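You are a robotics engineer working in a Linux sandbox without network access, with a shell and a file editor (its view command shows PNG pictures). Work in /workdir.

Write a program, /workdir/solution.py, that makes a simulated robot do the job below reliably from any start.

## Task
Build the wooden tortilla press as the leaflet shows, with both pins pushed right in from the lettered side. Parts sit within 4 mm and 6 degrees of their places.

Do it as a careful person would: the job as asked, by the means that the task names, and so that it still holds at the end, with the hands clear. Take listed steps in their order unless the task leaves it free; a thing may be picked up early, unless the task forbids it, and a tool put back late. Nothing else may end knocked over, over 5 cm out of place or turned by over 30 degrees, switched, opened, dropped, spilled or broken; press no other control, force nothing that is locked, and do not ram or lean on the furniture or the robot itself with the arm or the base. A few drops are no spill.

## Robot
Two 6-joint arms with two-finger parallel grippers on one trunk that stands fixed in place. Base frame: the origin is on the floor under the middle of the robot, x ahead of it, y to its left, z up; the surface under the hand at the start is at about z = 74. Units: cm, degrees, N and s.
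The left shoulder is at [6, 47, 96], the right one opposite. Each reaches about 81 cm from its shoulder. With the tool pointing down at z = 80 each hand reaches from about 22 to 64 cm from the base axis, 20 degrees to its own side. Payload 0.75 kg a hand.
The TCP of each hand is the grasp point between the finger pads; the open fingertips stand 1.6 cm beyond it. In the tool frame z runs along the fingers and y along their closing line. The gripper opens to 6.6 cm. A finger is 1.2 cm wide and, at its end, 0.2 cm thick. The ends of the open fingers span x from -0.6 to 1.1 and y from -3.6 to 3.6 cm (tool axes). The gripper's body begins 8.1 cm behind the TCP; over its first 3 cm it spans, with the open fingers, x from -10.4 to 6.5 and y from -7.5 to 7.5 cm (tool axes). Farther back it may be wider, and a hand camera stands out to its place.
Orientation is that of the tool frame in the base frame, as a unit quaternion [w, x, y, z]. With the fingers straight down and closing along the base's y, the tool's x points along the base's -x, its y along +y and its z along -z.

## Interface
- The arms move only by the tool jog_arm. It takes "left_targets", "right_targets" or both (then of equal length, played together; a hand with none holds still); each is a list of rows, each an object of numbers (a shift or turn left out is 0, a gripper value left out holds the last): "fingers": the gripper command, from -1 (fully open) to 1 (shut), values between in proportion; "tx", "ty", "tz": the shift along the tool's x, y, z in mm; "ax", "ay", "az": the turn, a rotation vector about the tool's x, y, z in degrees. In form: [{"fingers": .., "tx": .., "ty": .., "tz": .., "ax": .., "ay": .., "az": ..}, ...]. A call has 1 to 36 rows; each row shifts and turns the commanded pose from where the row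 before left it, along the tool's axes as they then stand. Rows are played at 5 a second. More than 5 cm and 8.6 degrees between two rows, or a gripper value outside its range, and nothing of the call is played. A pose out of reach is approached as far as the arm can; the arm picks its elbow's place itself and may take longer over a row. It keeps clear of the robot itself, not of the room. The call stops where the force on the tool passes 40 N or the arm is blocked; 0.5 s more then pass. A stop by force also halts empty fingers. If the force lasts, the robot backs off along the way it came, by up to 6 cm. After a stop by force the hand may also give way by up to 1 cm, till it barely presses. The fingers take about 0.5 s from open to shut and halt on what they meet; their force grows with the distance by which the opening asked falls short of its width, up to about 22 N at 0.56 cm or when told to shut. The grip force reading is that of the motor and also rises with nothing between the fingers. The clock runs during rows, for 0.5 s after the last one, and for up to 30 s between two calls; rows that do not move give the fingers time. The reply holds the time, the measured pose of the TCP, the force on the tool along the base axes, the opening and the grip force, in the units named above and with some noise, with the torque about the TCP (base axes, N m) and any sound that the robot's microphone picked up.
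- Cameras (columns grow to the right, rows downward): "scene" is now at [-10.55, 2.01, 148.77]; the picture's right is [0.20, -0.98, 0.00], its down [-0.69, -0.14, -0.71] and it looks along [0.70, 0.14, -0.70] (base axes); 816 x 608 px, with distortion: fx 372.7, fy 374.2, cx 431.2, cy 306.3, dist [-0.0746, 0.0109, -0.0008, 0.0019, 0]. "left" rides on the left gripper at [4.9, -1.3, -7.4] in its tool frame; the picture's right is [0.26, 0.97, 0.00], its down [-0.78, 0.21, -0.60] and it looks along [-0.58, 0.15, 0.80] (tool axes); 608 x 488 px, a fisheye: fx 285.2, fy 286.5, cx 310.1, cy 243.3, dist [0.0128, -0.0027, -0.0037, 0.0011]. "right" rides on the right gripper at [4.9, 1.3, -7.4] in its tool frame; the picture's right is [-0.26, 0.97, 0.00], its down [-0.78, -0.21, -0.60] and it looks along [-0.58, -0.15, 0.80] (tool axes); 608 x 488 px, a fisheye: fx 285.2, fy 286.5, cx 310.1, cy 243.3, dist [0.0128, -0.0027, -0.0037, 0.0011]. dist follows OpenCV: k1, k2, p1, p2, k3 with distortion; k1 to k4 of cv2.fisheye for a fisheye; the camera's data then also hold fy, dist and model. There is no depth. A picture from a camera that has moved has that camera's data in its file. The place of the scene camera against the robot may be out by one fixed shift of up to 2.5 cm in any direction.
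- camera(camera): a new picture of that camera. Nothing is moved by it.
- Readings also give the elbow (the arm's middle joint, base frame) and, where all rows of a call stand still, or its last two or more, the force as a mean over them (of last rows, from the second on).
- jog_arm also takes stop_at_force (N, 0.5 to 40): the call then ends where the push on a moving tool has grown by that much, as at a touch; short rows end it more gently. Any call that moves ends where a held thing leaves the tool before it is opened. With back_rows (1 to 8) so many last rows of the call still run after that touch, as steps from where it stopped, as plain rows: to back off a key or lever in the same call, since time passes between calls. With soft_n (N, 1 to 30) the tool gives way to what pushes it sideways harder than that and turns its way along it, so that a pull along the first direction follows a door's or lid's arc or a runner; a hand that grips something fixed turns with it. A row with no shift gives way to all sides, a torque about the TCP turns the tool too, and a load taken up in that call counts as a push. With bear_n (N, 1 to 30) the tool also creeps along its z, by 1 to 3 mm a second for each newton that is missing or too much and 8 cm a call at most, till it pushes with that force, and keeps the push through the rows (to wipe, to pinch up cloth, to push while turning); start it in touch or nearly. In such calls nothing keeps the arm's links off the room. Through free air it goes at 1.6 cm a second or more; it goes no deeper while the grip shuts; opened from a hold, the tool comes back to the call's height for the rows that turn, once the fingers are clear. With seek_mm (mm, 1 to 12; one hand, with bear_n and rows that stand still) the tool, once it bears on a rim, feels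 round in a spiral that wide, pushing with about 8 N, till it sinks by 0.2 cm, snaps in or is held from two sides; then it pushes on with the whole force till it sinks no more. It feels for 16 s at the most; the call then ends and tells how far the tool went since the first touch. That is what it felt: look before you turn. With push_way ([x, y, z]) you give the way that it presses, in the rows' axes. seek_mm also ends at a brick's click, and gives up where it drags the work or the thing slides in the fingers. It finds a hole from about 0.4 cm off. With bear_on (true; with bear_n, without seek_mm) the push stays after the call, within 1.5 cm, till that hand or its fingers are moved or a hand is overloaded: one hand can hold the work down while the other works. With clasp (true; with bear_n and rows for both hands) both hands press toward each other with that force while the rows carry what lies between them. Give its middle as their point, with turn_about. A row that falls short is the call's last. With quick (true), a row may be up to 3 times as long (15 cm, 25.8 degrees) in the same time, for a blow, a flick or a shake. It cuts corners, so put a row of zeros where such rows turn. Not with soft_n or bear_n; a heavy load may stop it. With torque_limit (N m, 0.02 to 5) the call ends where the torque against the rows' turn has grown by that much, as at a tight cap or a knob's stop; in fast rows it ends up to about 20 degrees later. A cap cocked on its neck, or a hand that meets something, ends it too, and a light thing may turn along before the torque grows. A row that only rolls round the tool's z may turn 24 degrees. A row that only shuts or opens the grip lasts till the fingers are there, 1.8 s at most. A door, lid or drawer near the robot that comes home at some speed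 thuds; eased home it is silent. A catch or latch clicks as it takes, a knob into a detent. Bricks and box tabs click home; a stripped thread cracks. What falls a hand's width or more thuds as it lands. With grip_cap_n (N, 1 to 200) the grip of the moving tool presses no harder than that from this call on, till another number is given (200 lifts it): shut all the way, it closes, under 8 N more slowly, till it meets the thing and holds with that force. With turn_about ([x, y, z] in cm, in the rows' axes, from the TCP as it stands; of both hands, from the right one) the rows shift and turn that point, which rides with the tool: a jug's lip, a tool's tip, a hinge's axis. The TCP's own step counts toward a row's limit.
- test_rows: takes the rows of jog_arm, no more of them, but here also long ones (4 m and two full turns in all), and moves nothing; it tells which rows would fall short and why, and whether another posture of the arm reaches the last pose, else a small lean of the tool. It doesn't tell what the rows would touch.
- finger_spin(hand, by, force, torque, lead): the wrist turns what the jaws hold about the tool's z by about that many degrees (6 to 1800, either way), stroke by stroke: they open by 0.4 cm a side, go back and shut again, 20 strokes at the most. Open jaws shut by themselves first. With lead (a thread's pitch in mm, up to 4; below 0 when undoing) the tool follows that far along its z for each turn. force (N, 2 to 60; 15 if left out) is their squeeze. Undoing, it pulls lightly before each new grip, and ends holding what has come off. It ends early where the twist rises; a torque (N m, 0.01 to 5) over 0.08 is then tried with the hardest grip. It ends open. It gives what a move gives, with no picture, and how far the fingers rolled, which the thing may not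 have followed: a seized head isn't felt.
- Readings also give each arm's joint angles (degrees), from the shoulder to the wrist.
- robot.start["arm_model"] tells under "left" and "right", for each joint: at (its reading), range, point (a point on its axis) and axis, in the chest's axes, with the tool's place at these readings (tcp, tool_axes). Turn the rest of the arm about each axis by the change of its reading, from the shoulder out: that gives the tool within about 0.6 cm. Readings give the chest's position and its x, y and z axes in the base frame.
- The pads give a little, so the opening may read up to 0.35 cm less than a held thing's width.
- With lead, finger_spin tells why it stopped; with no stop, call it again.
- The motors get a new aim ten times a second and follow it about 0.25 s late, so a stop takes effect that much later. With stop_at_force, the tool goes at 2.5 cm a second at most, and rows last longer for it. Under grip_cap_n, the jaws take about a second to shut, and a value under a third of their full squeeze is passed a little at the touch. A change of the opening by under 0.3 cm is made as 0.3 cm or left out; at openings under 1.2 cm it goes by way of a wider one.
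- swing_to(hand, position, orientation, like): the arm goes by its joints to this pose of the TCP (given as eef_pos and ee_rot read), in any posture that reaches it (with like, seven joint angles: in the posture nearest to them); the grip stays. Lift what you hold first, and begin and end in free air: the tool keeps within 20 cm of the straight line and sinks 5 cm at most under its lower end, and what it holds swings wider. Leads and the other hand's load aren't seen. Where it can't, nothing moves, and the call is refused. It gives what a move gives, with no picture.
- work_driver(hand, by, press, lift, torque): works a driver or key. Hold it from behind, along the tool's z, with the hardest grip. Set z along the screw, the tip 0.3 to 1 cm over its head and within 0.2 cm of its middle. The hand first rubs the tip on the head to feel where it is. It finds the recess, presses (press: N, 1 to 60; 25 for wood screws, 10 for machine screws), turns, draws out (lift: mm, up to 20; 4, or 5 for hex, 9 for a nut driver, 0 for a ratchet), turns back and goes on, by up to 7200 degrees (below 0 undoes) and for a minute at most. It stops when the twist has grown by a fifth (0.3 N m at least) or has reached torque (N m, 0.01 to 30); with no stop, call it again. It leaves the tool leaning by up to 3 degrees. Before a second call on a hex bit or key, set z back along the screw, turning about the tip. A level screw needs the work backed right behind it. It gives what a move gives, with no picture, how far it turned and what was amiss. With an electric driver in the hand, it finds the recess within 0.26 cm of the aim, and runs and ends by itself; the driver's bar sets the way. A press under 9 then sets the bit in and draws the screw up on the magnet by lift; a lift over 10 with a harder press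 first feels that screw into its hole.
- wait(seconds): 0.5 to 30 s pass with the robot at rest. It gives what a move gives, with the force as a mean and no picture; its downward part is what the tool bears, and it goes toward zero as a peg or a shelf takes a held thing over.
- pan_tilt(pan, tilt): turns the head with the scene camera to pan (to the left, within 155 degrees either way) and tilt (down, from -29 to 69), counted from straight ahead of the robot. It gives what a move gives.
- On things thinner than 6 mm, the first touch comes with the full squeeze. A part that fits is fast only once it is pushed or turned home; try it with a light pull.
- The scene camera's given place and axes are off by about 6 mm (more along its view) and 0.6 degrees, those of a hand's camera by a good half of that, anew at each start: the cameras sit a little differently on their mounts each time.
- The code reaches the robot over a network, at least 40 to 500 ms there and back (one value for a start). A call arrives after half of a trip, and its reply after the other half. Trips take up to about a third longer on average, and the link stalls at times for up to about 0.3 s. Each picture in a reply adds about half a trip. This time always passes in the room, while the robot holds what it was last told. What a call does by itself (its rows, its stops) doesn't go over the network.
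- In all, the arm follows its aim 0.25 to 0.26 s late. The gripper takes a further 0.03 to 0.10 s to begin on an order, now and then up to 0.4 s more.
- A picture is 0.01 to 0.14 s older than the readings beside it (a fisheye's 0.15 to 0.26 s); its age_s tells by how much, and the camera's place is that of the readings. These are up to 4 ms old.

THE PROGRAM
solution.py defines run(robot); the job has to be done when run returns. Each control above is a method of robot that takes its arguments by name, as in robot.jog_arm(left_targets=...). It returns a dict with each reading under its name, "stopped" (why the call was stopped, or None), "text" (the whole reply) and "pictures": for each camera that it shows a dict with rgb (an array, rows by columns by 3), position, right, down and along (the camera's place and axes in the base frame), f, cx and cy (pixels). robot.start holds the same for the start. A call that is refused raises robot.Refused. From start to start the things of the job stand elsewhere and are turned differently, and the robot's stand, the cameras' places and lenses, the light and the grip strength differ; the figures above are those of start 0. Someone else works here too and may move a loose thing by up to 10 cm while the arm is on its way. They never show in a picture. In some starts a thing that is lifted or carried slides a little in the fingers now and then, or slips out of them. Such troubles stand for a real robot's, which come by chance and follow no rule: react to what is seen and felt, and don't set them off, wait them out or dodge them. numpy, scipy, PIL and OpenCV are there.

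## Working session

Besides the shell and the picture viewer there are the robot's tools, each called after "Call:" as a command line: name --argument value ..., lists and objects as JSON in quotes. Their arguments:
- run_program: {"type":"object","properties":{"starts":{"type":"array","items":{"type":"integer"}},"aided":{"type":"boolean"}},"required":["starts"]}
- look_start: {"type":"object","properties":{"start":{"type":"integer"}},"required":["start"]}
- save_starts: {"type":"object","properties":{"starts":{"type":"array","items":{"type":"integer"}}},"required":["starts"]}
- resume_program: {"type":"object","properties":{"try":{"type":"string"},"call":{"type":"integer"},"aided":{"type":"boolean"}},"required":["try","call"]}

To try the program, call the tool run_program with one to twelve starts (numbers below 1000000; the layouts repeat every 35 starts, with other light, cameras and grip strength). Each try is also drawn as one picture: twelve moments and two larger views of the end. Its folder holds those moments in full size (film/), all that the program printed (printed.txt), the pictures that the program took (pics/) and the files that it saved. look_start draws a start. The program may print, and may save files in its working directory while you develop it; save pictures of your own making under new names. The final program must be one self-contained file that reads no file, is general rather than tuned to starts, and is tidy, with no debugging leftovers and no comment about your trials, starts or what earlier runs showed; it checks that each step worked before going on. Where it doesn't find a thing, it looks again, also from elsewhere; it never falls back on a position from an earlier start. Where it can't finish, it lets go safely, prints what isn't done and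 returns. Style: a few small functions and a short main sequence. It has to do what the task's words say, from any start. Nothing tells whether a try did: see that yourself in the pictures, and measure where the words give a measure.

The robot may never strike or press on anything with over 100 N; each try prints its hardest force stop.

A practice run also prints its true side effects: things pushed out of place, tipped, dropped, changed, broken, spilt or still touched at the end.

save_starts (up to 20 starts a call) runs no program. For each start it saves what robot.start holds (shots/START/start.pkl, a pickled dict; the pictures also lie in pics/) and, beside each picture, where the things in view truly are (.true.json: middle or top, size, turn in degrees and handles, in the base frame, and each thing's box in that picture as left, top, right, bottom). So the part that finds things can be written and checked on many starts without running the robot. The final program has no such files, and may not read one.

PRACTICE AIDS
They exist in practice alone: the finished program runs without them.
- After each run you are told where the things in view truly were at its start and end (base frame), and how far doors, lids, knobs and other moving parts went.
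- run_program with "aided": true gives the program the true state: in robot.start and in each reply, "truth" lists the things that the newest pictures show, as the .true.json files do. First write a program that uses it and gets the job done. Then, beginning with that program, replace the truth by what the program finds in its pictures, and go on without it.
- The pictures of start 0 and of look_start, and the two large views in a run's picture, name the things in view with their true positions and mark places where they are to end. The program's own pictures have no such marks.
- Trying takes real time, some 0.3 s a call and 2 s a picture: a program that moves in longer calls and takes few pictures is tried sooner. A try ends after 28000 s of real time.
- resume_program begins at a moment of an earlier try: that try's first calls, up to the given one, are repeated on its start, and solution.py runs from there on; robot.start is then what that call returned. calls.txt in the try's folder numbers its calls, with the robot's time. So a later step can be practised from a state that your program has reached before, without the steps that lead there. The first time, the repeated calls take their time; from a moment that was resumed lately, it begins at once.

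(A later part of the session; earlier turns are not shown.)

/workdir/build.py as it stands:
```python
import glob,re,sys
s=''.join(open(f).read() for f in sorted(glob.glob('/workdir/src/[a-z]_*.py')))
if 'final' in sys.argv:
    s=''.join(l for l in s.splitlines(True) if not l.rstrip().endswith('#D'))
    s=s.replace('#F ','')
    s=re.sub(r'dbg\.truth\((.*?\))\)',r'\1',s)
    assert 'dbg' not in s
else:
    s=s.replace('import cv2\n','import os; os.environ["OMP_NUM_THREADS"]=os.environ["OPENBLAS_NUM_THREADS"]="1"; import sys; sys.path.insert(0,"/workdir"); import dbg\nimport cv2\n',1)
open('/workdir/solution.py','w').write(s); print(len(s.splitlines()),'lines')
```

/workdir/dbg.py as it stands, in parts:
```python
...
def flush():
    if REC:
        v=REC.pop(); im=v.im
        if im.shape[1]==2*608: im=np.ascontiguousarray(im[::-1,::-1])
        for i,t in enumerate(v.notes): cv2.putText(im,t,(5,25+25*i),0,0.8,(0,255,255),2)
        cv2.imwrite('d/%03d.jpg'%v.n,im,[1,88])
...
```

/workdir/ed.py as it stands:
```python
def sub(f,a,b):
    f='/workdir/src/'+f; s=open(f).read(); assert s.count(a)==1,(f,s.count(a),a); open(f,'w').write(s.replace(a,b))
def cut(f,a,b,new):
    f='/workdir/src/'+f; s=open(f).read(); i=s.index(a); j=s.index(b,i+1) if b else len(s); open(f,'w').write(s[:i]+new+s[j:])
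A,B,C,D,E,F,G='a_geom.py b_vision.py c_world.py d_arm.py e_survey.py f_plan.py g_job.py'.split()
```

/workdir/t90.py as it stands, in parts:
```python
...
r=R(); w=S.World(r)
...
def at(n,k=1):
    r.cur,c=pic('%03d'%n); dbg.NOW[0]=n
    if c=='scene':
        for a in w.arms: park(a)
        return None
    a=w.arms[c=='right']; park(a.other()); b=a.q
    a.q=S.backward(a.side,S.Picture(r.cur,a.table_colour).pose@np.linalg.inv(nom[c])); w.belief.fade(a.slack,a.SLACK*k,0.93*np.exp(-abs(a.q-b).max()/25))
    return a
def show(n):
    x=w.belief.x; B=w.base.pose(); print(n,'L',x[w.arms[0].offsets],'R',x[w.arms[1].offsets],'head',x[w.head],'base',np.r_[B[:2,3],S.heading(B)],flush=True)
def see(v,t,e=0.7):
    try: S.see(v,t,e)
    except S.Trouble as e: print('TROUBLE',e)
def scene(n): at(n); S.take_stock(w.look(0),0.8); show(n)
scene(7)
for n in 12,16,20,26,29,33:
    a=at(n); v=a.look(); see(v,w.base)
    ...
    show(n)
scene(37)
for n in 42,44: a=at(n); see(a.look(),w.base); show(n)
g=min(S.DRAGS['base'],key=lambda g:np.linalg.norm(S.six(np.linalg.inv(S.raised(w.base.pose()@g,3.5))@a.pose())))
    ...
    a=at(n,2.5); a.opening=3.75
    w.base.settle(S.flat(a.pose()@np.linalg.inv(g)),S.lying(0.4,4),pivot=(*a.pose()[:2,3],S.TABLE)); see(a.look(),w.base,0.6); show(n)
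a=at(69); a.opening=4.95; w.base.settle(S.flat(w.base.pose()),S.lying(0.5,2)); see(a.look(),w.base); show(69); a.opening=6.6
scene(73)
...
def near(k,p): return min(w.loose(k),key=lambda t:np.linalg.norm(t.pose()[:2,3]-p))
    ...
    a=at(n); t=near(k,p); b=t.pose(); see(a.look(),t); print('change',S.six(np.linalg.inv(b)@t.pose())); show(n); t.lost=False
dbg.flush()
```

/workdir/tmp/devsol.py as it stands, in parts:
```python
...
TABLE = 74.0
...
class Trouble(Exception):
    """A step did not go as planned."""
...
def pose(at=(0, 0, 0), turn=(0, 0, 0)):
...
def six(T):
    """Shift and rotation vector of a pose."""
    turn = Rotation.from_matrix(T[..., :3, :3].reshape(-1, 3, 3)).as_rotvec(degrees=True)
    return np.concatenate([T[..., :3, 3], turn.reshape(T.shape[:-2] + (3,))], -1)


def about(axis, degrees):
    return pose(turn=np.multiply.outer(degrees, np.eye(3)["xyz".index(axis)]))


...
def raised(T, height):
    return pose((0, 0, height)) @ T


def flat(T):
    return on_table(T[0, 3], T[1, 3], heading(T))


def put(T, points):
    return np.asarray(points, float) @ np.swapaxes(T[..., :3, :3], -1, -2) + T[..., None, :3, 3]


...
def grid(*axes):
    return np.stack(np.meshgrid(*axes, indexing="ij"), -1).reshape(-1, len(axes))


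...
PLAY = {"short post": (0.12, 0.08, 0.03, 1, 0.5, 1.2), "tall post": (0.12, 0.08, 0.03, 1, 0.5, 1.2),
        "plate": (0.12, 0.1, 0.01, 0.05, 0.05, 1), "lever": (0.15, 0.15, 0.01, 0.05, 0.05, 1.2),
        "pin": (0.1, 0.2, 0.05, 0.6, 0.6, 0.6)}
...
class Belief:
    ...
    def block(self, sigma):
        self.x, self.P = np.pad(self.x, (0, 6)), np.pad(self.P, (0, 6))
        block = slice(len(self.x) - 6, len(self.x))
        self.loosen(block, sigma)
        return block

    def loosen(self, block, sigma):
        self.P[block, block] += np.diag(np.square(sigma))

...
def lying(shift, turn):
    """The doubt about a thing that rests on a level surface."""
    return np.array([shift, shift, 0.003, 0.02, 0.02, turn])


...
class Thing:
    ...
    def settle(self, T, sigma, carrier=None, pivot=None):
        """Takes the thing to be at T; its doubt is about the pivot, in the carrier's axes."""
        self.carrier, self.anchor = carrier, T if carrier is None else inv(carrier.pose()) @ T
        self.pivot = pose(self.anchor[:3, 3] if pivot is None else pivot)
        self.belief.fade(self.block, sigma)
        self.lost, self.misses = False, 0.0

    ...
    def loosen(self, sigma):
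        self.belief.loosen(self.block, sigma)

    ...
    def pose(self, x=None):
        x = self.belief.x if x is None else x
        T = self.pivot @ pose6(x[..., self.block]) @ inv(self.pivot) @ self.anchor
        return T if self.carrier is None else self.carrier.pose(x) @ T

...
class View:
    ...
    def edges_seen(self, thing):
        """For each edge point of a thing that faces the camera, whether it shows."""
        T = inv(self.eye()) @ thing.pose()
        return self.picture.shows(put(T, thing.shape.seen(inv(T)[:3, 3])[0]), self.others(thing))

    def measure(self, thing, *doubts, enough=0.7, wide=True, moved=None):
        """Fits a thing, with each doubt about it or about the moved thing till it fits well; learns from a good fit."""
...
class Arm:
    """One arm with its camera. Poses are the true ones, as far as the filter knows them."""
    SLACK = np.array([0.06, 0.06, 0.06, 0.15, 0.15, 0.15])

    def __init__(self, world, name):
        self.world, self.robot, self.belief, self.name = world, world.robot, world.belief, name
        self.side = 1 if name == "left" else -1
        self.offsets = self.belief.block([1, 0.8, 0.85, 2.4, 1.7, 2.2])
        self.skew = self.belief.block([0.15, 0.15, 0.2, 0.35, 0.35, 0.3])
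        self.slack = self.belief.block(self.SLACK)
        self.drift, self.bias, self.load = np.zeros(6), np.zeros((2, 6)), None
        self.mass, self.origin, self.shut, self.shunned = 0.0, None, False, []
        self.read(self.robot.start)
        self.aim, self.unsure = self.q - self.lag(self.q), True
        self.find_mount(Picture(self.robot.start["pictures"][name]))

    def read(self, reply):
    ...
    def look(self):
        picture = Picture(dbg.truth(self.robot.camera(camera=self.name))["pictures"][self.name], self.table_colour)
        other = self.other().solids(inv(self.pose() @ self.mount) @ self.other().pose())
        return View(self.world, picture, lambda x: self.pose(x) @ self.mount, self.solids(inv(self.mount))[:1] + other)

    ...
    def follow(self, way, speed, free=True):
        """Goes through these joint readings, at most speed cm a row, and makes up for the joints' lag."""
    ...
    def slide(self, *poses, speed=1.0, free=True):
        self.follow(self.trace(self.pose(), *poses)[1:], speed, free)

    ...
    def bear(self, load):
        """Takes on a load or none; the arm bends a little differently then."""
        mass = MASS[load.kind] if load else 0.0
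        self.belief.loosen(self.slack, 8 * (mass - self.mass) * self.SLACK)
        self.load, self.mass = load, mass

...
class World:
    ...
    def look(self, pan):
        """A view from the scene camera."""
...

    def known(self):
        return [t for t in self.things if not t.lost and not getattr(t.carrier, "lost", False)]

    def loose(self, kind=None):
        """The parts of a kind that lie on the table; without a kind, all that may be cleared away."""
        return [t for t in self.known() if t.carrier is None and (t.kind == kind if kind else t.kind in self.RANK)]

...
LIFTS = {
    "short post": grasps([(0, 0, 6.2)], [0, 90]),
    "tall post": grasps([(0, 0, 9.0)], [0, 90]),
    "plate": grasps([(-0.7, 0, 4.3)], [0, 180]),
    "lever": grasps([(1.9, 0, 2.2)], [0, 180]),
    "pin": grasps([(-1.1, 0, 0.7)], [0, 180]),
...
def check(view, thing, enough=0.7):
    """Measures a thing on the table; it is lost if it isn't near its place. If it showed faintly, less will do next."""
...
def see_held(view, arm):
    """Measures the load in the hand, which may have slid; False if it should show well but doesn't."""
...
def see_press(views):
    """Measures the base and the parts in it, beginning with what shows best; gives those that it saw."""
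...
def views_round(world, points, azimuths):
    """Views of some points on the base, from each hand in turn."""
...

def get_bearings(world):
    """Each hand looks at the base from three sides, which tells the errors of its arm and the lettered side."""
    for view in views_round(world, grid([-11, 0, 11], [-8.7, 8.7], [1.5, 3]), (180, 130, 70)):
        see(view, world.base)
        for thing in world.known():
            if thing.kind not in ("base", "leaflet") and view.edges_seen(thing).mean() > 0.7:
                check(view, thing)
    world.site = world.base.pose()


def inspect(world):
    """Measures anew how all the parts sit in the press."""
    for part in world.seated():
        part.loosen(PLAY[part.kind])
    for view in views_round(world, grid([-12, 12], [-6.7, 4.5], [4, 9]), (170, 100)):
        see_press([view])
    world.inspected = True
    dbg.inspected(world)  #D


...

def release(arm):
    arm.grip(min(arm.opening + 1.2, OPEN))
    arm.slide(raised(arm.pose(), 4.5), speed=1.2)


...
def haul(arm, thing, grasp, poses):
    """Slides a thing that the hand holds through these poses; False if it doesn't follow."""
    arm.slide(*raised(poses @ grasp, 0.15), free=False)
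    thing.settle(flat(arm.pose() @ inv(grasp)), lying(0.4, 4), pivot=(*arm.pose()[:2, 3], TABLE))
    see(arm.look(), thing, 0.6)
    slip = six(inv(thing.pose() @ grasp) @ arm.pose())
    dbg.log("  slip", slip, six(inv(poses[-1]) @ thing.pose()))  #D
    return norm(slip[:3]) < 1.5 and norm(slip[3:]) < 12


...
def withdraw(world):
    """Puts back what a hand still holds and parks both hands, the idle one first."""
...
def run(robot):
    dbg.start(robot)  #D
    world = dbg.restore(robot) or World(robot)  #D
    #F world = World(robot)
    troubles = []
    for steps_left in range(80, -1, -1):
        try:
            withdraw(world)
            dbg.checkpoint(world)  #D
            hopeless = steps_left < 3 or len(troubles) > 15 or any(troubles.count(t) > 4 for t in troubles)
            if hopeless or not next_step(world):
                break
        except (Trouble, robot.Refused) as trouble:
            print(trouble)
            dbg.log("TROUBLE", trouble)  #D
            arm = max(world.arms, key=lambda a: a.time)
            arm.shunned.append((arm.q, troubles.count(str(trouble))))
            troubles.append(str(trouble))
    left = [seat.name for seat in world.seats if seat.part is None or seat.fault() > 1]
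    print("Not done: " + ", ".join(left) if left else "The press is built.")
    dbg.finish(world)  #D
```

```bash
cd /workdir && python3 - <<'EOF'
from ed import *
cut(G,'def get_bearings(world):','def inspect(world):','''def calibrate(world):
    """Each hand looks at the base from three sides, which tells the errors of its arm and the lettered side."""
    for view in views_round(world, grid([-11, 0, 11], [-8.7, 8.7], [1.5, 3]), (180, 130, 70)):
        see(view, world.base)
        for thing in world.known():
            if thing.kind not in ("base", "leaflet") and view.edges_seen(thing).mean() > 0.7:
                check(view, thing)
    withdraw(world)


def get_bearings(world):
    """Calibrates the arms. What that teaches is kept only if the head then sees that the base has stayed put."""
    belief, place = world.belief, world.base.pose()
    before = belief.x.copy(), belief.P.copy()
    try:
        calibrate(world)
    finally:
        learned, (belief.x, belief.P) = (belief.x, belief.P), before
    check(world.look(0), world.base)
    shift = six(inv(place) @ world.base.pose())
    dbg.log("bearings shift", shift, world.base.lost)  #D
    if world.base.lost or norm(shift[:3]) > 0.4 or norm(shift[3:]) > 2:
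        raise Trouble("the base has been moved")
    belief.x, belief.P = learned
    world.site = world.base.pose()


''')
sub(G,'''    """Slides a thing that the hand holds through these poses; False if it doesn't follow."""
    arm.slide(*raised(poses @ grasp, 0.15), free=False)
    thing.settle(flat(arm.pose() @ inv(grasp)), lying(0.4, 4), pivot=(*arm.pose()[:2, 3], TABLE))
    see(arm.look(), thing, 0.6)
    slip = six(inv(thing.pose() @ grasp) @ arm.pose())
''','''    """Slides a held thing through these poses, which may tilt it a little; False if it doesn't follow."""
    arm.slide(*raised(poses @ grasp, 0.15), free=False)
    thing.settle(flat(arm.pose() @ inv(grasp)), (0.4, 0.4, 0.2, 0.7, 0.7, 4), pivot=(*arm.pose()[:2, 3], TABLE))
    see(arm.look(), thing, 0.6)
    thing.settle(flat(thing.pose()), lying(0.5, 2))
    slip = six(inv(thing.pose() @ grasp) @ arm.pose())
''')
sub(G,'''    release(arm)
    thing.settle(flat(thing.pose()), lying(0.5, 2))
    see(arm.look(), thing)
''','''    release(arm)
    see(arm.look(), thing)
''')
sub(G,'''            arm.shunned.append((arm.q, troubles.count(str(trouble))))
''','''            arm.shunned.append((arm.q, troubles.count(str(trouble))))
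            if str(trouble) in troubles and world.site is not None:
                world.doubt_arms()
''')
sub(E,'''    def known(self):
''','''    def doubt_arms(self):
        """Allows that the errors of the arms have been learned wrongly."""
        for arm in self.arms:
            self.belief.loosen(arm.offsets, 0.4 * arm.OFFSETS)

    def known(self):
''')
sub(D,'''    SLACK = np.array([0.06, 0.06, 0.06, 0.15, 0.15, 0.15])
''','''    OFFSETS = np.array([1, 0.8, 0.85, 2.4, 1.7, 2.2])
    SLACK = np.array([0.06, 0.06, 0.06, 0.15, 0.15, 0.15])
''')
sub(D,'self.belief.block([1, 0.8, 0.85, 2.4, 1.7, 2.2])','self.belief.block(self.OFFSETS)')
EOF
python3 build.py && cp solution.py tmp/devsol.py && python3 build.py final && cp solution.py tmp/new_final.py && cp tmp/final_046.py solution.py
python3 - <<'EOF'
s=open('/workdir/t90.py').read()
s=s.replace("S.lying(0.4,4),pivot=(*a.pose()[:2,3],S.TABLE)); see(a.look(),w.base,0.6); show(n)","(0.4,0.4,0.2,0.7,0.7,4),pivot=(*a.pose()[:2,3],S.TABLE)); see(a.look(),w.base,0.6); w.base.settle(S.flat(w.base.pose()),S.lying(0.5,2)); show(n)")
s=s.replace("a.opening=4.95; w.base.settle(S.flat(w.base.pose()),S.lying(0.5,2));","a.opening=4.95;")
s=s.replace("scene(7)\n","scene(7); before=w.belief.x.copy(),w.belief.P.copy(); place=w.base.pose()\n")
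s=s.replace("scene(37)\n","""learned,(w.belief.x,w.belief.P)=(w.belief.x,w.belief.P),before
at(37); S.check(w.look(0),w.base); print('VERIFY',w.base.lost,S.six(np.linalg.inv(place)@w.base.pose())); w.base.lost=False; w.base.misses=0
w.belief.x,w.belief.P=learned
scene(37)
""")
s=s.replace("dbg.flush()","""
posts=[near('short post',(30,46)),near('short post',(61,22)),near('tall post',(34,-25)),near('tall post',(60,5))]
w.base.anchor=w.base.anchor@S.about('z',180)
for seat,p in zip(w.seats,posts): seat.part=p; p.settle(w.base.pose()@seat.at,S.PLAY[p.kind],w.base)
scene(310); scene(337); a=at(333); print([t.kind for t in S.see_press([a.look()])]); scene(337)
plate=w.loose('plate')[0]
def attempt(n1,n2,n3,pairs):
    for n in n1,n2: a=at(n); see(a.look(),plate)
    a=at(n3); a.opening=3.8
    g=min(S.LIFTS['plate'],key=lambda g:np.linalg.norm(S.six(np.linalg.inv(S.raised(plate.pose()@g,3.5))@a.pose())))
    origin=plate.pose(); plate.settle(a.pose()@np.linalg.inv(g),(0.3,0.15,0.3,1,3,1.5),a,(0,0,0)); a.bear(plate); print('held',S.see_held(a.look(),a))
    for l,rr in pairs:
        b=at(rr); qb=b.q.copy(); db=r.cur; a=at(l,2.5); b.q=qb; va=a.look(); r.cur=db; vb=b.look()
        seen=S.see_press([va,vb]); h=S.see_held(va,a); m=vb.measure(plate,enough=0.62)
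        print(l,[t.kind for t in seen],h,'watcher',m,'plate on base',S.six(np.linalg.inv(w.base.pose())@plate.pose())); show(l)
    a.bear(None); a.opening=6.6; plate.settle(origin,S.lying(1,4))
attempt(340,342,350,[(356,357),(362,363),(368,369)])
if sys.argv[1]=='1': w.doubt_arms()
scene(427)
attempt(430,432,438,[(444,445),(449,450),(454,455)])
dbg.flush()""")
open('/workdir/t91.py','w').write(s)
EOF
(timeout 280 python3 t91.py 1 > tmp/r1.txt 2>&1 &) ; timeout 280 python3 t91.py 2 > tmp/r2.txt 2>&1; sleep 4; grep -n -E "VERIFY|TROUBLE" tmp/r1.txt; tail -21 tmp/r1.txt; echo; tail -8 tmp/r2.txt; grep " base " tmp/rp1/log.txt | awk '$1>40 && $1<72' | cut -c1-130
```

```text
1963 lines
1924 lines
8:VERIFY False [-4.55 -3.9  -0.   -0.    0.01  1.48]
34:TROUBLE the short post is not where it was
41:TROUBLE the tall post is not where it was
change [ 0. -0.  0.  0.  0.  0.]
218 L [ 0.4   0.06  0.23  2.87  0.68 -1.39] R [-2.58  0.63 -0.5  -0.35  1.46  3.04] head [-0.04 -2.4   0.44 -0.45  0.62 -0.16] base [39.67 11.04 75.49]
310 L [ 0.4   0.06  0.23  2.87  0.68 -1.39] R [-2.58  0.63 -0.51 -0.34  1.46  3.03] head [-0.1  -2.43  0.55 -0.45  0.6  -0.15] base [  39.8    12.16 -111.02]
337 L [ 0.41  0.06  0.23  2.87  0.68 -1.39] R [-2.58  0.63 -0.51 -0.34  1.46  3.02] head [-0.15 -2.57  0.58 -0.46  0.58 -0.16] base [  39.98   12.88 -112.01]
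['base', 'short post', 'tall post', 'tall post', 'short post']
337 L [ 0.42  0.02  0.28  2.88  0.66 -1.3 ] R [-2.52  0.69 -0.58 -0.43  1.4   2.93] head [ 1.48 -2.27  0.6  -0.46  0.68 -0.05] base [  41.68   13.12 -112.26]
held True
356 ['base', 'tall post', 'tall post', 'short post'] True watcher False plate on base [-1.29 -2.35 13.41  0.97 -0.25  0.61]
356 L [ 0.28 -0.15  0.41  2.91  0.64 -1.33] R [-2.38  0.58 -0.25 -0.4   0.98  3.26] head [ 1.36 -2.1   0.62 -0.47  0.78  0.04] base [  41.57   13.2  -112.69]
362 ['base', 'tall post', 'tall post', 'short post'] True watcher False plate on base [-0.26 -0.09 12.08  0.54  0.23 -0.87]
362 L [ 0.28 -0.16  0.41  2.91  0.63 -1.32] R [-2.37  0.57 -0.24 -0.4   0.97  3.3 ] head [ 1.33 -2.07  0.62 -0.47  0.8   0.05] base [  41.55   13.22 -112.79]
368 ['base', 'tall post', 'tall post', 'short post'] True watcher False plate on base [-0.15 -0.18 11.94  0.31  0.19 -0.45]
368 L [ 0.28 -0.16  0.41  2.91  0.63 -1.31] R [-2.37  0.57 -0.24 -0.39  0.97  3.3 ] head [ 1.32 -2.06  0.62 -0.47  0.8   0.06] base [  41.54   13.21 -112.78]
427 L [ 0.31 -0.19  0.48  2.92  0.61 -1.37] R [-2.3   0.59 -0.24 -0.4   0.94  3.27] head [ 1.27 -2.06  0.62 -0.47  0.72 -0.  ] base [  41.48   13.28 -112.34]
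held True
444 ['base', 'tall post', 'tall post', 'short post'] True watcher False plate on base [-0.63 -2.2  13.52  1.44 -0.4   0.11]
444 L [ 0.07 -0.22  0.32  2.95  0.38 -1.42] R [-2.43  0.52 -0.21  0.19  0.85  2.95] head [ 1.22 -2.05  0.63 -0.47  0.69 -0.04] base [  41.41   13.34 -112.41]
449 ['base', 'tall post', 'tall post', 'short post'] True watcher False plate on base [-0.22 -0.04 12.03  0.96  0.11 -0.78]
449 L [ 0.06 -0.22  0.32  2.95  0.37 -1.42] R [-2.4   0.48 -0.21  0.14  0.85  3.06] head [ 1.21 -2.02  0.63 -0.47  0.7  -0.02] base [  41.39   13.19 -112.63]
454 ['base', 'tall post', 'tall post', 'short post'] True watcher False plate on base [ 0.09  0.02 12.09  0.73  0.15 -0.85]
454 L [ 0.06 -0.22  0.32  2.95  0.37 -1.41] R [-2.39  0.47 -0.2   0.11  0.85  3.1 ] head [ 1.21 -2.01  0.63 -0.47  0.71 -0.02] base [  41.4    13.2  -112.67]

427 L [ 0.31 -0.19  0.48  2.92  0.61 -1.37] R [-2.3   0.59 -0.24 -0.41  0.94  3.27] head [ 1.27 -2.06  0.63 -0.47  0.72 -0.  ] base [  41.48   13.28 -112.34]
held True
444 ['base', 'tall post', 'tall post', 'short post'] True watcher False plate on base [-0.79 -2.28 13.44  1.03 -0.33  0.26]
444 L [ 0.27 -0.25  0.5   2.92  0.61 -1.43] R [-2.28  0.56 -0.17 -0.31  0.83  3.24] head [ 1.2  -2.04  0.63 -0.47  0.68 -0.04] base [  41.38   13.39 -112.34]
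449 ['base', 'tall post', 'tall post', 'short post'] True watcher False plate on base [-0.38 -0.12 11.95  0.54  0.18 -0.64]
449 L [ 0.27 -0.26  0.5   2.92  0.61 -1.42] R [-2.25  0.57 -0.2  -0.36  0.86  3.31] head [ 1.2  -2.    0.63 -0.47  0.69 -0.03] base [  41.37   13.26 -112.55]
454 ['base', 'tall post', 'tall post', 'short post'] True watcher False plate on base [-0.07 -0.05 12.01  0.31  0.21 -0.73]
454 L [ 0.27 -0.26  0.5   2.92  0.61 -1.41] R [-2.24  0.57 -0.21 -0.36  0.86  3.33] head [ 1.19 -1.98  0.63 -0.47  0.7  -0.02] base [  41.38   13.27 -112.57]
  42.0       pic 9 base 0.84 n 407 e [-0.03 -0.04  0.16  0.22  0.3   0.13] sd [0.01 0.01 0.01 0.12 0.06 0.04]
  44.0       pic 10 base 0.82 n 393 e [ 0.01 -0.01  0.02  0.13  0.09 -0.02] sd [0.01 0.01 0.01 0.1  0.05 0.04]
  52.0       pic 11 base 0.83 n 291 e [ 0.06 -0.12  0.12  0.38  0.11  0.2 ] sd [0.01 0.01 0.01 0.11 0.05 0.04]
  56.0       pic 12 base 0.77 n 290 e [ 0.09 -0.2   0.27  0.08 -0.72  0.26] sd [0.01 0.01 0.01 0.11 0.05 0.04]
  56.0       pic 12 base 0.77 n 290 e [ 0.09 -0.2   0.27  0.06 -0.73  0.27] sd [0.01 0.01 0.01 0.11 0.05 0.04]
  60.0       pic 13 base 0.78 n 293 e [ 0.07 -0.19  0.36  0.19 -1.3   0.27] sd [0.01 0.01 0.01 0.11 0.05 0.04]
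  60.0       pic 13 base 0.79 n 293 e [ 0.07 -0.19  0.36  0.19 -1.3   0.27] sd [0.01 0.01 0.01 0.11 0.05 0.04]
  62.0       pic 14 base 0.77 n 292 e [ 0.06 -0.21  0.33  0.09 -1.32  0.21] sd [0.01 0.01 0.01 0.11 0.05 0.04]
  62.0       pic 14 base 0.77 n 292 e [ 0.06 -0.21  0.33  0.1  -1.32  0.21] sd [0.01 0.01 0.01 0.11 0.05 0.04]
  65.0       pic 15 base 0.77 n 292 e [ 0.07 -0.19  0.29  0.02 -1.47  0.2 ] sd [0.01 0.01 0.01 0.11 0.05 0.04]
  65.0       pic 15 base 0.76 n 292 e [ 0.07 -0.19  0.29  0.   -1.47  0.21] sd [0.01 0.01 0.01 0.11 0.05 0.04]
  69.0       pic 16 base 0.81 n 376 e [-0.04  0.05 -0.16 -0.08  0.48  0.02] sd [0.01 0.01 0.01 0.13 0.06 0.04]
```

```bash
cd /workdir && grep " plate " tmp/rp1/log.txt | awk '$1>350' | cut -c1-140 | tail -12; python3 - <<'EOF'
import re,glob,numpy as np
for kind in('plate','lever'):
  s=[]
  for f in glob.glob('runs/03*/log.txt')+glob.glob('runs/04*/log.txt'):
    L=open(f).read().split('\n')
    for i,l in enumerate(L):
        if re.search(r'^\s*[\d.]+\s+at \[',l):
            p=[m for m in (re.search(r'pic (\d+) %s ([\d.]+) n (\d+)'%kind,x) for x in L[max(i-4,0):i]) if m]
            if len(p)>=2 and p[-1].group(1)!=p[-2].group(1) and int(p[-1].group(1))>int(p[-2].group(1)): s.append((float(p[-1].group(2)),int(p[-1].group(3)),f[5:-8]))
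  v=np.array([a[0] for a in s]); print(kind,len(v),np.percentile(v,[1,3,5,10,25,50]),(v<0.62).mean()); print(sorted(s)[:20])
EOF
python3 - <<'EOF'
s=open('/workdir/t91.py').read()
s=s.replace("m=vb.measure(plate,enough=0.62)","a.loosen=lambda d:w.belief.loosen(a.offsets,d); m=vb.measure(plate,enough=0.62) or vb.measure(plate,float(sys.argv[2])*a.OFFSETS,enough=0.72,moved=a)")
s=s.replace("if sys.argv[1]=='1': w.doubt_arms()","")
open('/workdir/t92.py','w').write(s)
EOF
(timeout 280 python3 t92.py 1 0.6 > tmp/r1.txt 2>&1 &) ; timeout 280 python3 t92.py 2 1 > tmp/r2.txt 2>&1; sleep 4; tail -15 tmp/r1.txt; echo; tail -15 tmp/r2.txt;  grep " plate " tmp/rp1/log.txt | awk '$1>350' | cut -c1-140 | head -22
```

```text
 368.0       pic 36 plate 0.48 n 379 e [ 0.6  -0.24 -0.18 -0.31 -0.14 -0.93] sd [0.04 0.07 0.02 0.18 0.12 0.21]
 427.0       pic 37 plate 0.87 n 357 e [ 0.71 -3.57 -0.13 -0.05  0.08  0.07] sd [0.1  0.02 0.09 0.13 0.12 0.16]
 430.0       pic 38 plate 0.27 n 314 e [-0.66 -0.77  0.16 -1.26  0.68 -1.31] sd [0.02 0.02 0.04 0.33 0.28 0.11]
 430.0       pic 38 plate 0.89 n 314 e [-0.58  3.41 -0.12  0.28  0.34  0.38] sd [0.01 0.01 0.01 0.1  0.13 0.06]
 432.0       pic 39 plate 0.88 n 224 e [ 0.03 -0.01  0.01 -0.11  0.02  0.03] sd [0.01 0.01 0.01 0.08 0.1  0.06]
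 438.0       pic 40 plate 0.85 n 186 e [-0.14 -0.09  0.04 -0.02  0.33 -0.02] sd [0.01 0.01 0.01 0.07 0.08 0.05]
 444.0       pic 41 plate 0.90 n 191 e [ 0.03 -0.02  0.02  0.19 -0.19 -0.25] sd [0.01 0.01 0.01 0.06 0.08 0.05]
 444.0       pic 42 plate 0.44 n 337 e [ 0.23 -0.67 -0.25 -1.18  0.14  0.26] sd [0.05 0.08 0.03 0.19 0.17 0.28]
 449.0       pic 43 plate 0.91 n 191 e [-0.   -0.   -0.    0.11  0.05 -0.05] sd [0.01 0.01 0.01 0.06 0.08 0.05]
 449.0       pic 44 plate 0.47 n 388 e [ 0.91 -0.52 -0.1  -0.07 -1.24 -1.67] sd [0.04 0.06 0.02 0.18 0.12 0.23]
 454.0       pic 45 plate 0.91 n 191 e [ 0.   -0.   -0.    0.02 -0.   -0.01] sd [0.01 0.01 0.01 0.06 0.08 0.05]
 454.0       pic 46 plate 0.46 n 388 e [ 0.46 -0.28 -0.34 -0.65 -0.1  -1.11] sd [0.04 0.07 0.03 0.18 0.12 0.22]
plate 782 [0.72 0.75 0.76 0.78 0.81 0.85] 0.0
[(0.69, 300, '034_start149'), (0.71, 319, '034_start149'), (0.72, 270, '032_start115'), (0.72, 281, '034_start142'), (0.72, 287, '035_start142'), (0.72, 299, '032_start115'), (0.72, 299, '032_start126'), (0.72, 306, '035_start150'), (0.72, 323, '033_start131'), (0.73, 276, '034_start146'), (0.73, 309, '033_start131'), (0.73, 313, '032_start115'), (0.73, 323, '035_start150'), (0.73, 341, '032_start115'), (0.73, 354, '033_start131'), (0.74, 346, '033_start131'), (0.74, 397, '032_start122'), (0.75, 277, '034_start146'), (0.75, 277, '034_start147'), (0.75, 292, '047_start254')]
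lever 349 [0.81 0.83 0.83 0.84 0.85 0.87] 0.0
[(0.8, 200, '034_start146'), (0.81, 95, '032_start119'), (0.81, 203, '032_start120'), (0.81, 210, '032_start117'), (0.81, 214, '047_start254'), (0.82, 112, '032_start119'), (0.82, 176, '035_start142'), (0.82, 191, '032_start120'), (0.82, 196, '032_start117'), (0.82, 216, '032_start121'), (0.83, 84, '032_start119'), (0.83, 161, '033_start133'), (0.83, 165, '033_start133'), (0.83, 179, '033_start138'), (0.83, 180, '047_start254'), (0.83, 183, '034_start139'), (0.83, 189, '032_start116'), (0.83, 201, '032_start122'), (0.83, 202, '047_start254'), (0.83, 204, '032_start120')]
held True
356 ['base', 'tall post', 'tall post', 'short post'] True watcher False plate on base [-1.29 -2.35 13.41  0.96 -0.24  0.62]
356 L [ 0.28 -0.15  0.41  2.91  0.63 -1.34] R [-2.38  0.58 -0.24 -0.4   0.98  3.26] head [ 1.35 -2.1   0.62 -0.46  0.77  0.03] base [  41.56   13.2  -112.69]
362 ['base', 'tall post', 'tall post', 'short post'] True watcher False plate on base [-0.26 -0.09 12.08  0.54  0.23 -0.87]
362 L [ 0.27 -0.16  0.41  2.91  0.63 -1.33] R [-2.37  0.57 -0.24 -0.4   0.97  3.3 ] head [ 1.33 -2.07  0.61 -0.46  0.79  0.05] base [  41.55   13.22 -112.79]
368 ['base', 'tall post', 'tall post', 'short post'] True watcher False plate on base [-0.15 -0.18 11.94  0.3   0.2  -0.45]
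368 L [ 0.27 -0.16  0.41  2.91  0.63 -1.32] R [-2.37  0.57 -0.24 -0.39  0.97  3.3 ] head [ 1.32 -2.06  0.61 -0.46  0.8   0.06] base [  41.54   13.21 -112.78]
427 L [ 0.3  -0.19  0.48  2.92  0.61 -1.38] R [-2.3   0.59 -0.24 -0.4   0.94  3.27] head [ 1.27 -2.07  0.62 -0.47  0.72 -0.  ] base [  41.48   13.28 -112.33]
held True
444 ['base', 'tall post', 'tall post', 'short post'] True watcher False plate on base [-0.79 -2.28 13.44  1.03 -0.32  0.26]
444 L [ 0.27 -0.25  0.5   2.92  0.61 -1.44] R [-2.28  0.56 -0.16 -0.31  0.83  3.23] head [ 1.2  -2.04  0.63 -0.47  0.68 -0.04] base [  41.38   13.39 -112.33]
449 ['base', 'tall post', 'tall post', 'short post'] True watcher False plate on base [-0.37 -0.12 11.95  0.54  0.18 -0.64]
449 L [ 0.27 -0.26  0.5   2.92  0.61 -1.42] R [-2.25  0.56 -0.2  -0.35  0.86  3.3 ] head [ 1.19 -2.    0.63 -0.47  0.69 -0.03] base [  41.37   13.26 -112.55]
454 ['base', 'tall post', 'tall post', 'short post'] True watcher False plate on base [-0.07 -0.05 12.01  0.31  0.21 -0.73]
454 L [ 0.27 -0.26  0.5   2.92  0.61 -1.42] R [-2.24  0.57 -0.21 -0.36  0.86  3.32] head [ 1.19 -1.99  0.63 -0.47  0.7  -0.02] base [  41.38   13.27 -112.57]

held True
356 ['base', 'tall post', 'tall post', 'short post'] True watcher False plate on base [-1.29 -2.35 13.41  0.97 -0.24  0.61]
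356 L [ 0.28 -0.15  0.4   2.91  0.64 -1.33] R [-2.38  0.58 -0.25 -0.4   0.98  3.25] head [ 1.36 -2.11  0.62 -0.47  0.77  0.04] base [  41.57   13.2  -112.69]
362 ['base', 'tall post', 'tall post', 'short post'] True watcher False plate on base [-0.26 -0.09 12.08  0.54  0.23 -0.87]
362 L [ 0.27 -0.15  0.41  2.91  0.63 -1.32] R [-2.37  0.57 -0.24 -0.4   0.97  3.3 ] head [ 1.33 -2.08  0.62 -0.47  0.79  0.05] base [  41.55   13.22 -112.79]
368 ['base', 'tall post', 'tall post', 'short post'] True watcher False plate on base [-0.14 -0.18 11.94  0.3   0.2  -0.45]
368 L [ 0.27 -0.15  0.41  2.91  0.63 -1.32] R [-2.37  0.57 -0.24 -0.39  0.97  3.3 ] head [ 1.32 -2.07  0.62 -0.47  0.8   0.06] base [  41.54   13.22 -112.78]
427 L [ 0.31 -0.19  0.47  2.91  0.61 -1.37] R [-2.3   0.59 -0.24 -0.41  0.94  3.27] head [ 1.27 -2.07  0.62 -0.47  0.72 -0.  ] base [  41.48   13.28 -112.33]
held True
444 ['base', 'tall post', 'tall post', 'short post'] True watcher False plate on base [-0.79 -2.28 13.44  1.03 -0.33  0.25]
444 L [ 0.27 -0.25  0.49  2.92  0.61 -1.43] R [-2.28  0.56 -0.17 -0.31  0.83  3.23] head [ 1.2  -2.04  0.63 -0.47  0.67 -0.04] base [  41.39   13.39 -112.33]
449 ['base', 'tall post', 'tall post', 'short post'] True watcher False plate on base [-0.37 -0.12 11.95  0.54  0.18 -0.64]
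449 L [ 0.27 -0.25  0.5   2.92  0.61 -1.42] R [-2.25  0.56 -0.2  -0.36  0.86  3.3 ] head [ 1.2  -2.    0.63 -0.47  0.69 -0.03] base [  41.37   13.26 -112.55]
454 ['base', 'tall post', 'tall post', 'short post'] True watcher False plate on base [-0.07 -0.05 12.01  0.31  0.21 -0.73]
454 L [ 0.27 -0.26  0.5   2.92  0.61 -1.41] R [-2.24  0.57 -0.21 -0.36  0.86  3.32] head [ 1.19 -1.99  0.63 -0.47  0.7  -0.02] base [  41.38   13.27 -112.57]
 356.0       pic 31 plate 0.90 n 189 e [ 0.03 -0.01  0.02  0.23 -0.18 -0.28] sd [0.01 0.01 0.01 0.06 0.08 0.05]
 356.0       pic 32 plate 0.47 n 313 e [ 0.38 -0.04 -0.25  0.29  0.32 -0.17] sd [0.05 0.08 0.02 0.17 0.16 0.25]
 356.0       pic 32 plate 0.45 n 313 e [ 1.81 -0.15  0.35  0.58 -2.   -0.71] sd [0.06 0.08 0.02 0.19 0.16 0.33]
 362.0       pic 33 plate 0.91 n 187 e [ 0.   -0.   -0.    0.12  0.06 -0.06] sd [0.01 0.01 0.01 0.06 0.08 0.05]
 362.0       pic 34 plate 0.46 n 378 e [ 0.58 -0.32 -0.18 -0.56 -0.22 -0.48] sd [0.04 0.07 0.02 0.18 0.12 0.22]
 362.0       pic 34 plate 0.64 n 378 e [ 1.05  2.71  0.01  0.33 -0.85 -0.94] sd [0.04 0.04 0.02 0.15 0.1  0.13]
 368.0       pic 35 plate 0.91 n 188 e [ 0.   -0.   -0.    0.03  0.   -0.01] sd [0.01 0.01 0.01 0.06 0.08 0.05]
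 368.0       pic 36 plate 0.48 n 379 e [ 0.6  -0.24 -0.18 -0.32 -0.12 -0.94] sd [0.04 0.07 0.02 0.18 0.12 0.21]
 368.0       pic 36 plate 0.67 n 379 e [ 1.12  2.71  0.05  0.72 -0.47 -0.7 ] sd [0.04 0.04 0.02 0.15 0.1  0.13]
 427.0       pic 37 plate 0.87 n 357 e [ 0.71 -3.57 -0.13 -0.05  0.07  0.08] sd [0.1  0.02 0.09 0.13 0.12 0.16]
 430.0       pic 38 plate 0.23 n 314 e [-0.63 -0.72  0.06 -0.22  0.06 -1.26] sd [0.01 0.01 0.03 0.18 0.17 0.1 ]
 430.0       pic 38 plate 0.88 n 314 e [-0.58  3.4  -0.11  0.23  0.23  0.37] sd [0.01 0.01 0.01 0.09 0.11 0.06]
 432.0       pic 39 plate 0.88 n 224 e [ 0.01 -0.01 -0.01 -0.    0.15  0.03] sd [0.01 0.01 0.01 0.08 0.09 0.06]
 438.0       pic 40 plate 0.85 n 186 e [-0.14 -0.09  0.04 -0.03  0.34 -0.01] sd [0.01 0.01 0.01 0.07 0.08 0.05]
 444.0       pic 41 plate 0.90 n 191 e [ 0.03 -0.02  0.02  0.2  -0.2  -0.26] sd [0.01 0.01 0.01 0.06 0.08 0.05]
 444.0       pic 42 plate 0.44 n 336 e [ 0.34 -0.53 -0.19 -0.54  0.19  0.03] sd [0.05 0.07 0.03 0.17 0.16 0.24]
 444.0       pic 42 plate 0.43 n 336 e [ 1.16 -1.02  0.12 -0.25 -1.54 -1.12] sd [0.06 0.09 0.03 0.19 0.17 0.33]
 449.0       pic 43 plate 0.91 n 191 e [-0.   -0.   -0.    0.11  0.05 -0.05] sd [0.01 0.01 0.01 0.06 0.08 0.05]
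 449.0       pic 44 plate 0.45 n 389 e [ 0.47 -0.23 -0.34 -0.55  0.04 -1.19] sd [0.04 0.07 0.03 0.18 0.12 0.23]
 449.0       pic 44 plate 0.63 n 389 e [ 1.06  2.51 -0.05  0.31 -0.85 -1.05] sd [0.04 0.04 0.02 0.15 0.1  0.13]
 454.0       pic 45 plate 0.91 n 191 e [ 0.   -0.    0.    0.02 -0.01 -0.01] sd [0.01 0.01 0.01 0.06 0.08 0.05]
 454.0       pic 46 plate 0.45 n 389 e [ 0.52 -0.25 -0.28 -0.34 -0.02 -0.9 ] sd [0.04 0.07 0.03 0.18 0.12 0.2 ]
```

```bash
cd /workdir && sed -i 's/enough=0.72,moved=a/enough=0.62,moved=a/' t92.py; (timeout 280 python3 t92.py 1 1 > tmp/r1.txt 2>&1 &) ; timeout 280 python3 t92.py 2 1.5 > tmp/r2.txt 2>&1; sleep 4; tail -15 tmp/r1.txt; echo; tail -15 tmp/r2.txt;  grep " plate " tmp/rp1/log.txt | awk '$1>350' | cut -c1-140 | head -22
```

```text
held True
356 ['base', 'tall post', 'tall post', 'short post'] True watcher False plate on base [-1.29 -2.35 13.41  0.96 -0.24  0.62]
356 L [ 0.28 -0.15  0.4   2.91  0.64 -1.34] R [-2.38  0.58 -0.25 -0.4   0.98  3.26] head [ 1.36 -2.1   0.62 -0.47  0.77  0.03] base [  41.57   13.2  -112.7 ]
362 ['base', 'tall post', 'tall post', 'short post'] True watcher True plate on base [ 0.83  2.57 12.12  0.99 -0.64 -1.8 ]
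362 L [ 0.49  1.96 -2.99  2.24 -0.03 -0.52] R [-2.14  0.75 -0.36 -0.46  0.85  3.2 ] head [ 1.13 -2.04  0.62 -0.46  0.56 -0.17] base [  41.23   13.58 -112.27]
368 ['base', 'tall post', 'tall post', 'short post', 'short post'] True watcher True plate on base [ 0.97  2.52 11.99  0.98 -0.29 -1.16]
368 L [ 0.41  2.3  -3.62  2.47  0.63 -0.87] R [-2.08  0.79 -0.4  -0.48  0.83  3.22] head [ 1.08 -2.    0.62 -0.46  0.52 -0.2 ] base [  41.14   13.67 -112.16]
427 L [ 0.41  2.21 -3.48  2.48  0.59 -0.94] R [-2.03  0.8  -0.42 -0.47  0.83  3.19] head [ 1.04 -1.99  0.62 -0.47  0.46 -0.25] base [  41.15   13.67 -111.93]
held True
444 ['base', 'tall post', 'tall post', 'short post', 'short post'] True watcher True plate on base [ 0.09  0.18 13.51  1.33 -0.82 -0.36]
444 L [ 0.34  2.41 -4.06  2.79  1.87 -1.14] R [-1.96  0.85 -0.47 -0.37  0.73  3.24] head [ 0.91 -1.8   0.63 -0.47  0.48 -0.23] base [  41.     13.88 -111.93]
449 ['base', 'tall post', 'tall post', 'short post', 'short post'] True watcher True plate on base [ 0.69  2.38 11.92  0.69 -0.56 -1.62]
449 L [ 0.36  2.51 -4.2   2.72  1.95 -1.01] R [-1.92  0.87 -0.5  -0.43  0.74  3.32] head [ 0.89 -1.76  0.63 -0.47  0.48 -0.23] base [  40.96   13.78 -112.06]
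454 ['base', 'tall post', 'tall post', 'short post', 'short post'] True watcher True plate on base [ 1.01  2.5  12.    0.69 -0.27 -1.41]
454 L [ 0.36  2.56 -4.27  2.71  1.97 -1.04] R [-1.9   0.88 -0.51 -0.44  0.73  3.33] head [ 0.88 -1.74  0.63 -0.47  0.48 -0.23] base [  40.95   13.83 -112.05]

held True
356 ['base', 'tall post', 'tall post', 'short post'] True watcher False plate on base [-1.29 -2.34 13.41  0.97 -0.24  0.61]
356 L [ 0.28 -0.15  0.41  2.91  0.63 -1.33] R [-2.38  0.58 -0.24 -0.4   0.97  3.27] head [ 1.36 -2.1   0.62 -0.47  0.78  0.04] base [  41.56   13.2  -112.69]
362 ['base', 'tall post', 'tall post', 'short post'] True watcher True plate on base [ 0.8   2.57 12.09  0.92 -0.62 -1.77]
362 L [ 0.51  2.96 -4.71  2.21  1.13 -0.35] R [-2.21  0.69 -0.32 -0.44  0.89  3.24] head [ 1.2  -2.04  0.62 -0.47  0.64 -0.09] base [  41.34   13.46 -112.44]
368 ['base', 'tall post', 'short post', 'tall post', 'short post'] True watcher True plate on base [ 0.98  2.52 11.98  0.87 -0.27 -1.16]
368 L [ 0.39  3.29 -5.36  2.44  1.75 -0.68] R [-2.17  0.71 -0.34 -0.46  0.87  3.27] head [ 1.16 -2.01  0.62 -0.47  0.62 -0.11] base [  41.27   13.52 -112.38]
427 L [ 0.4   3.16 -5.14  2.45  1.67 -0.77] R [-2.12  0.72 -0.35 -0.45  0.87  3.23] head [ 1.12 -2.01  0.62 -0.47  0.56 -0.16] base [  41.26   13.54 -112.08]
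held True
444 ['base', 'tall post', 'tall post', 'short post', 'short post'] True watcher True plate on base [ 0.09  0.18 13.5   1.31 -0.84 -0.38]
444 L [ 0.31  3.15 -5.38  2.77  2.54 -0.99] R [-2.06  0.75 -0.37 -0.35  0.76  3.28] head [ 1.   -1.84  0.63 -0.48  0.58 -0.13] base [  41.13   13.71 -112.11]
449 ['base', 'tall post', 'tall post', 'short post', 'short post'] True watcher True plate on base [ 0.7   2.38 11.92  0.69 -0.54 -1.61]
449 L [ 0.32  3.25 -5.52  2.7   2.62 -0.86] R [-2.02  0.77 -0.4  -0.41  0.78  3.35] head [ 0.99 -1.81  0.63 -0.48  0.58 -0.13] base [  41.1    13.6  -112.26]
454 ['base', 'tall post', 'tall post', 'short post', 'short post'] True watcher True plate on base [ 1.    2.51 12.    0.7  -0.27 -1.41]
454 L [ 0.33  3.3  -5.59  2.69  2.63 -0.88] R [-2.01  0.77 -0.41 -0.42  0.78  3.37] head [ 0.98 -1.79  0.63 -0.47  0.58 -0.13] base [  41.1    13.65 -112.25]
 356.0       pic 31 plate 0.90 n 189 e [ 0.03 -0.01  0.02  0.22 -0.18 -0.28] sd [0.01 0.01 0.01 0.06 0.08 0.05]
 356.0       pic 32 plate 0.48 n 313 e [ 0.38 -0.04 -0.25  0.28  0.33 -0.17] sd [0.05 0.08 0.02 0.17 0.16 0.25]
 356.0       pic 32 plate 0.45 n 313 e [ 1.82 -0.17  0.35  0.54 -2.05 -0.65] sd [0.06 0.08 0.02 0.19 0.16 0.34]
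 362.0       pic 33 plate 0.91 n 187 e [-0.   -0.   -0.    0.12  0.06 -0.06] sd [0.01 0.01 0.01 0.06 0.08 0.05]
 362.0       pic 34 plate 0.47 n 378 e [ 0.59 -0.32 -0.18 -0.58 -0.24 -0.53] sd [0.04 0.07 0.02 0.18 0.12 0.23]
 362.0       pic 34 plate 0.68 n 378 e [ 1.04  2.72  0.    0.31 -0.84 -0.93] sd [0.04 0.04 0.02 0.15 0.1  0.13]
 368.0       pic 35 plate 0.91 n 187 e [ 0.   -0.01 -0.    0.11 -0.04 -0.01] sd [0.01 0.01 0.01 0.06 0.08 0.05]
 368.0       pic 36 plate 0.80 n 383 e [ 0.16  0.43  0.06 -0.81  0.74  0.18] sd [0.04 0.04 0.02 0.14 0.09 0.13]
 427.0       pic 37 plate 0.88 n 357 e [ 0.59 -2.79 -0.13 -0.05  0.08  0.48] sd [0.1  0.02 0.09 0.13 0.12 0.16]
 430.0       pic 38 plate 0.48 n 289 e [-0.3   1.26 -0.13 -1.01 -0.38 -0.12] sd [0.02 0.01 0.02 0.11 0.22 0.08]
 430.0       pic 38 plate 0.88 n 289 e [ 1.31  1.26 -0.13 -1.05 -0.59 -0.1 ] sd [0.01 0.01 0.01 0.1  0.12 0.06]
 432.0       pic 39 plate 0.87 n 224 e [ 0.03 -0.02 -0.06 -0.26 -0.08  0.05] sd [0.01 0.01 0.01 0.08 0.09 0.06]
 438.0       pic 40 plate 0.85 n 186 e [-0.14 -0.09  0.04 -0.02  0.33 -0.02] sd [0.01 0.01 0.01 0.07 0.08 0.05]
 444.0       pic 41 plate 0.90 n 191 e [ 0.03 -0.02  0.02  0.19 -0.2  -0.25] sd [0.01 0.01 0.01 0.06 0.08 0.05]
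 444.0       pic 42 plate 0.79 n 327 e [-0.04  0.23 -0.16 -0.35 -0.24 -0.07] sd [0.04 0.05 0.02 0.14 0.1  0.13]
 449.0       pic 43 plate 0.91 n 191 e [-0.   -0.   -0.    0.14  0.06 -0.05] sd [0.01 0.01 0.01 0.06 0.08 0.05]
 449.0       pic 44 plate 0.77 n 392 e [ 0.2   0.28 -0.13 -0.42 -0.49 -0.39] sd [0.04 0.04 0.02 0.14 0.09 0.13]
 454.0       pic 45 plate 0.91 n 191 e [-0.   -0.    0.    0.05  0.03  0.01] sd [0.01 0.01 0.01 0.06 0.08 0.05]
 454.0       pic 46 plate 0.77 n 389 e [ 0.14  0.27 -0.08 -0.1  -0.13  0.06] sd [0.04 0.04 0.02 0.14 0.09 0.12]
```

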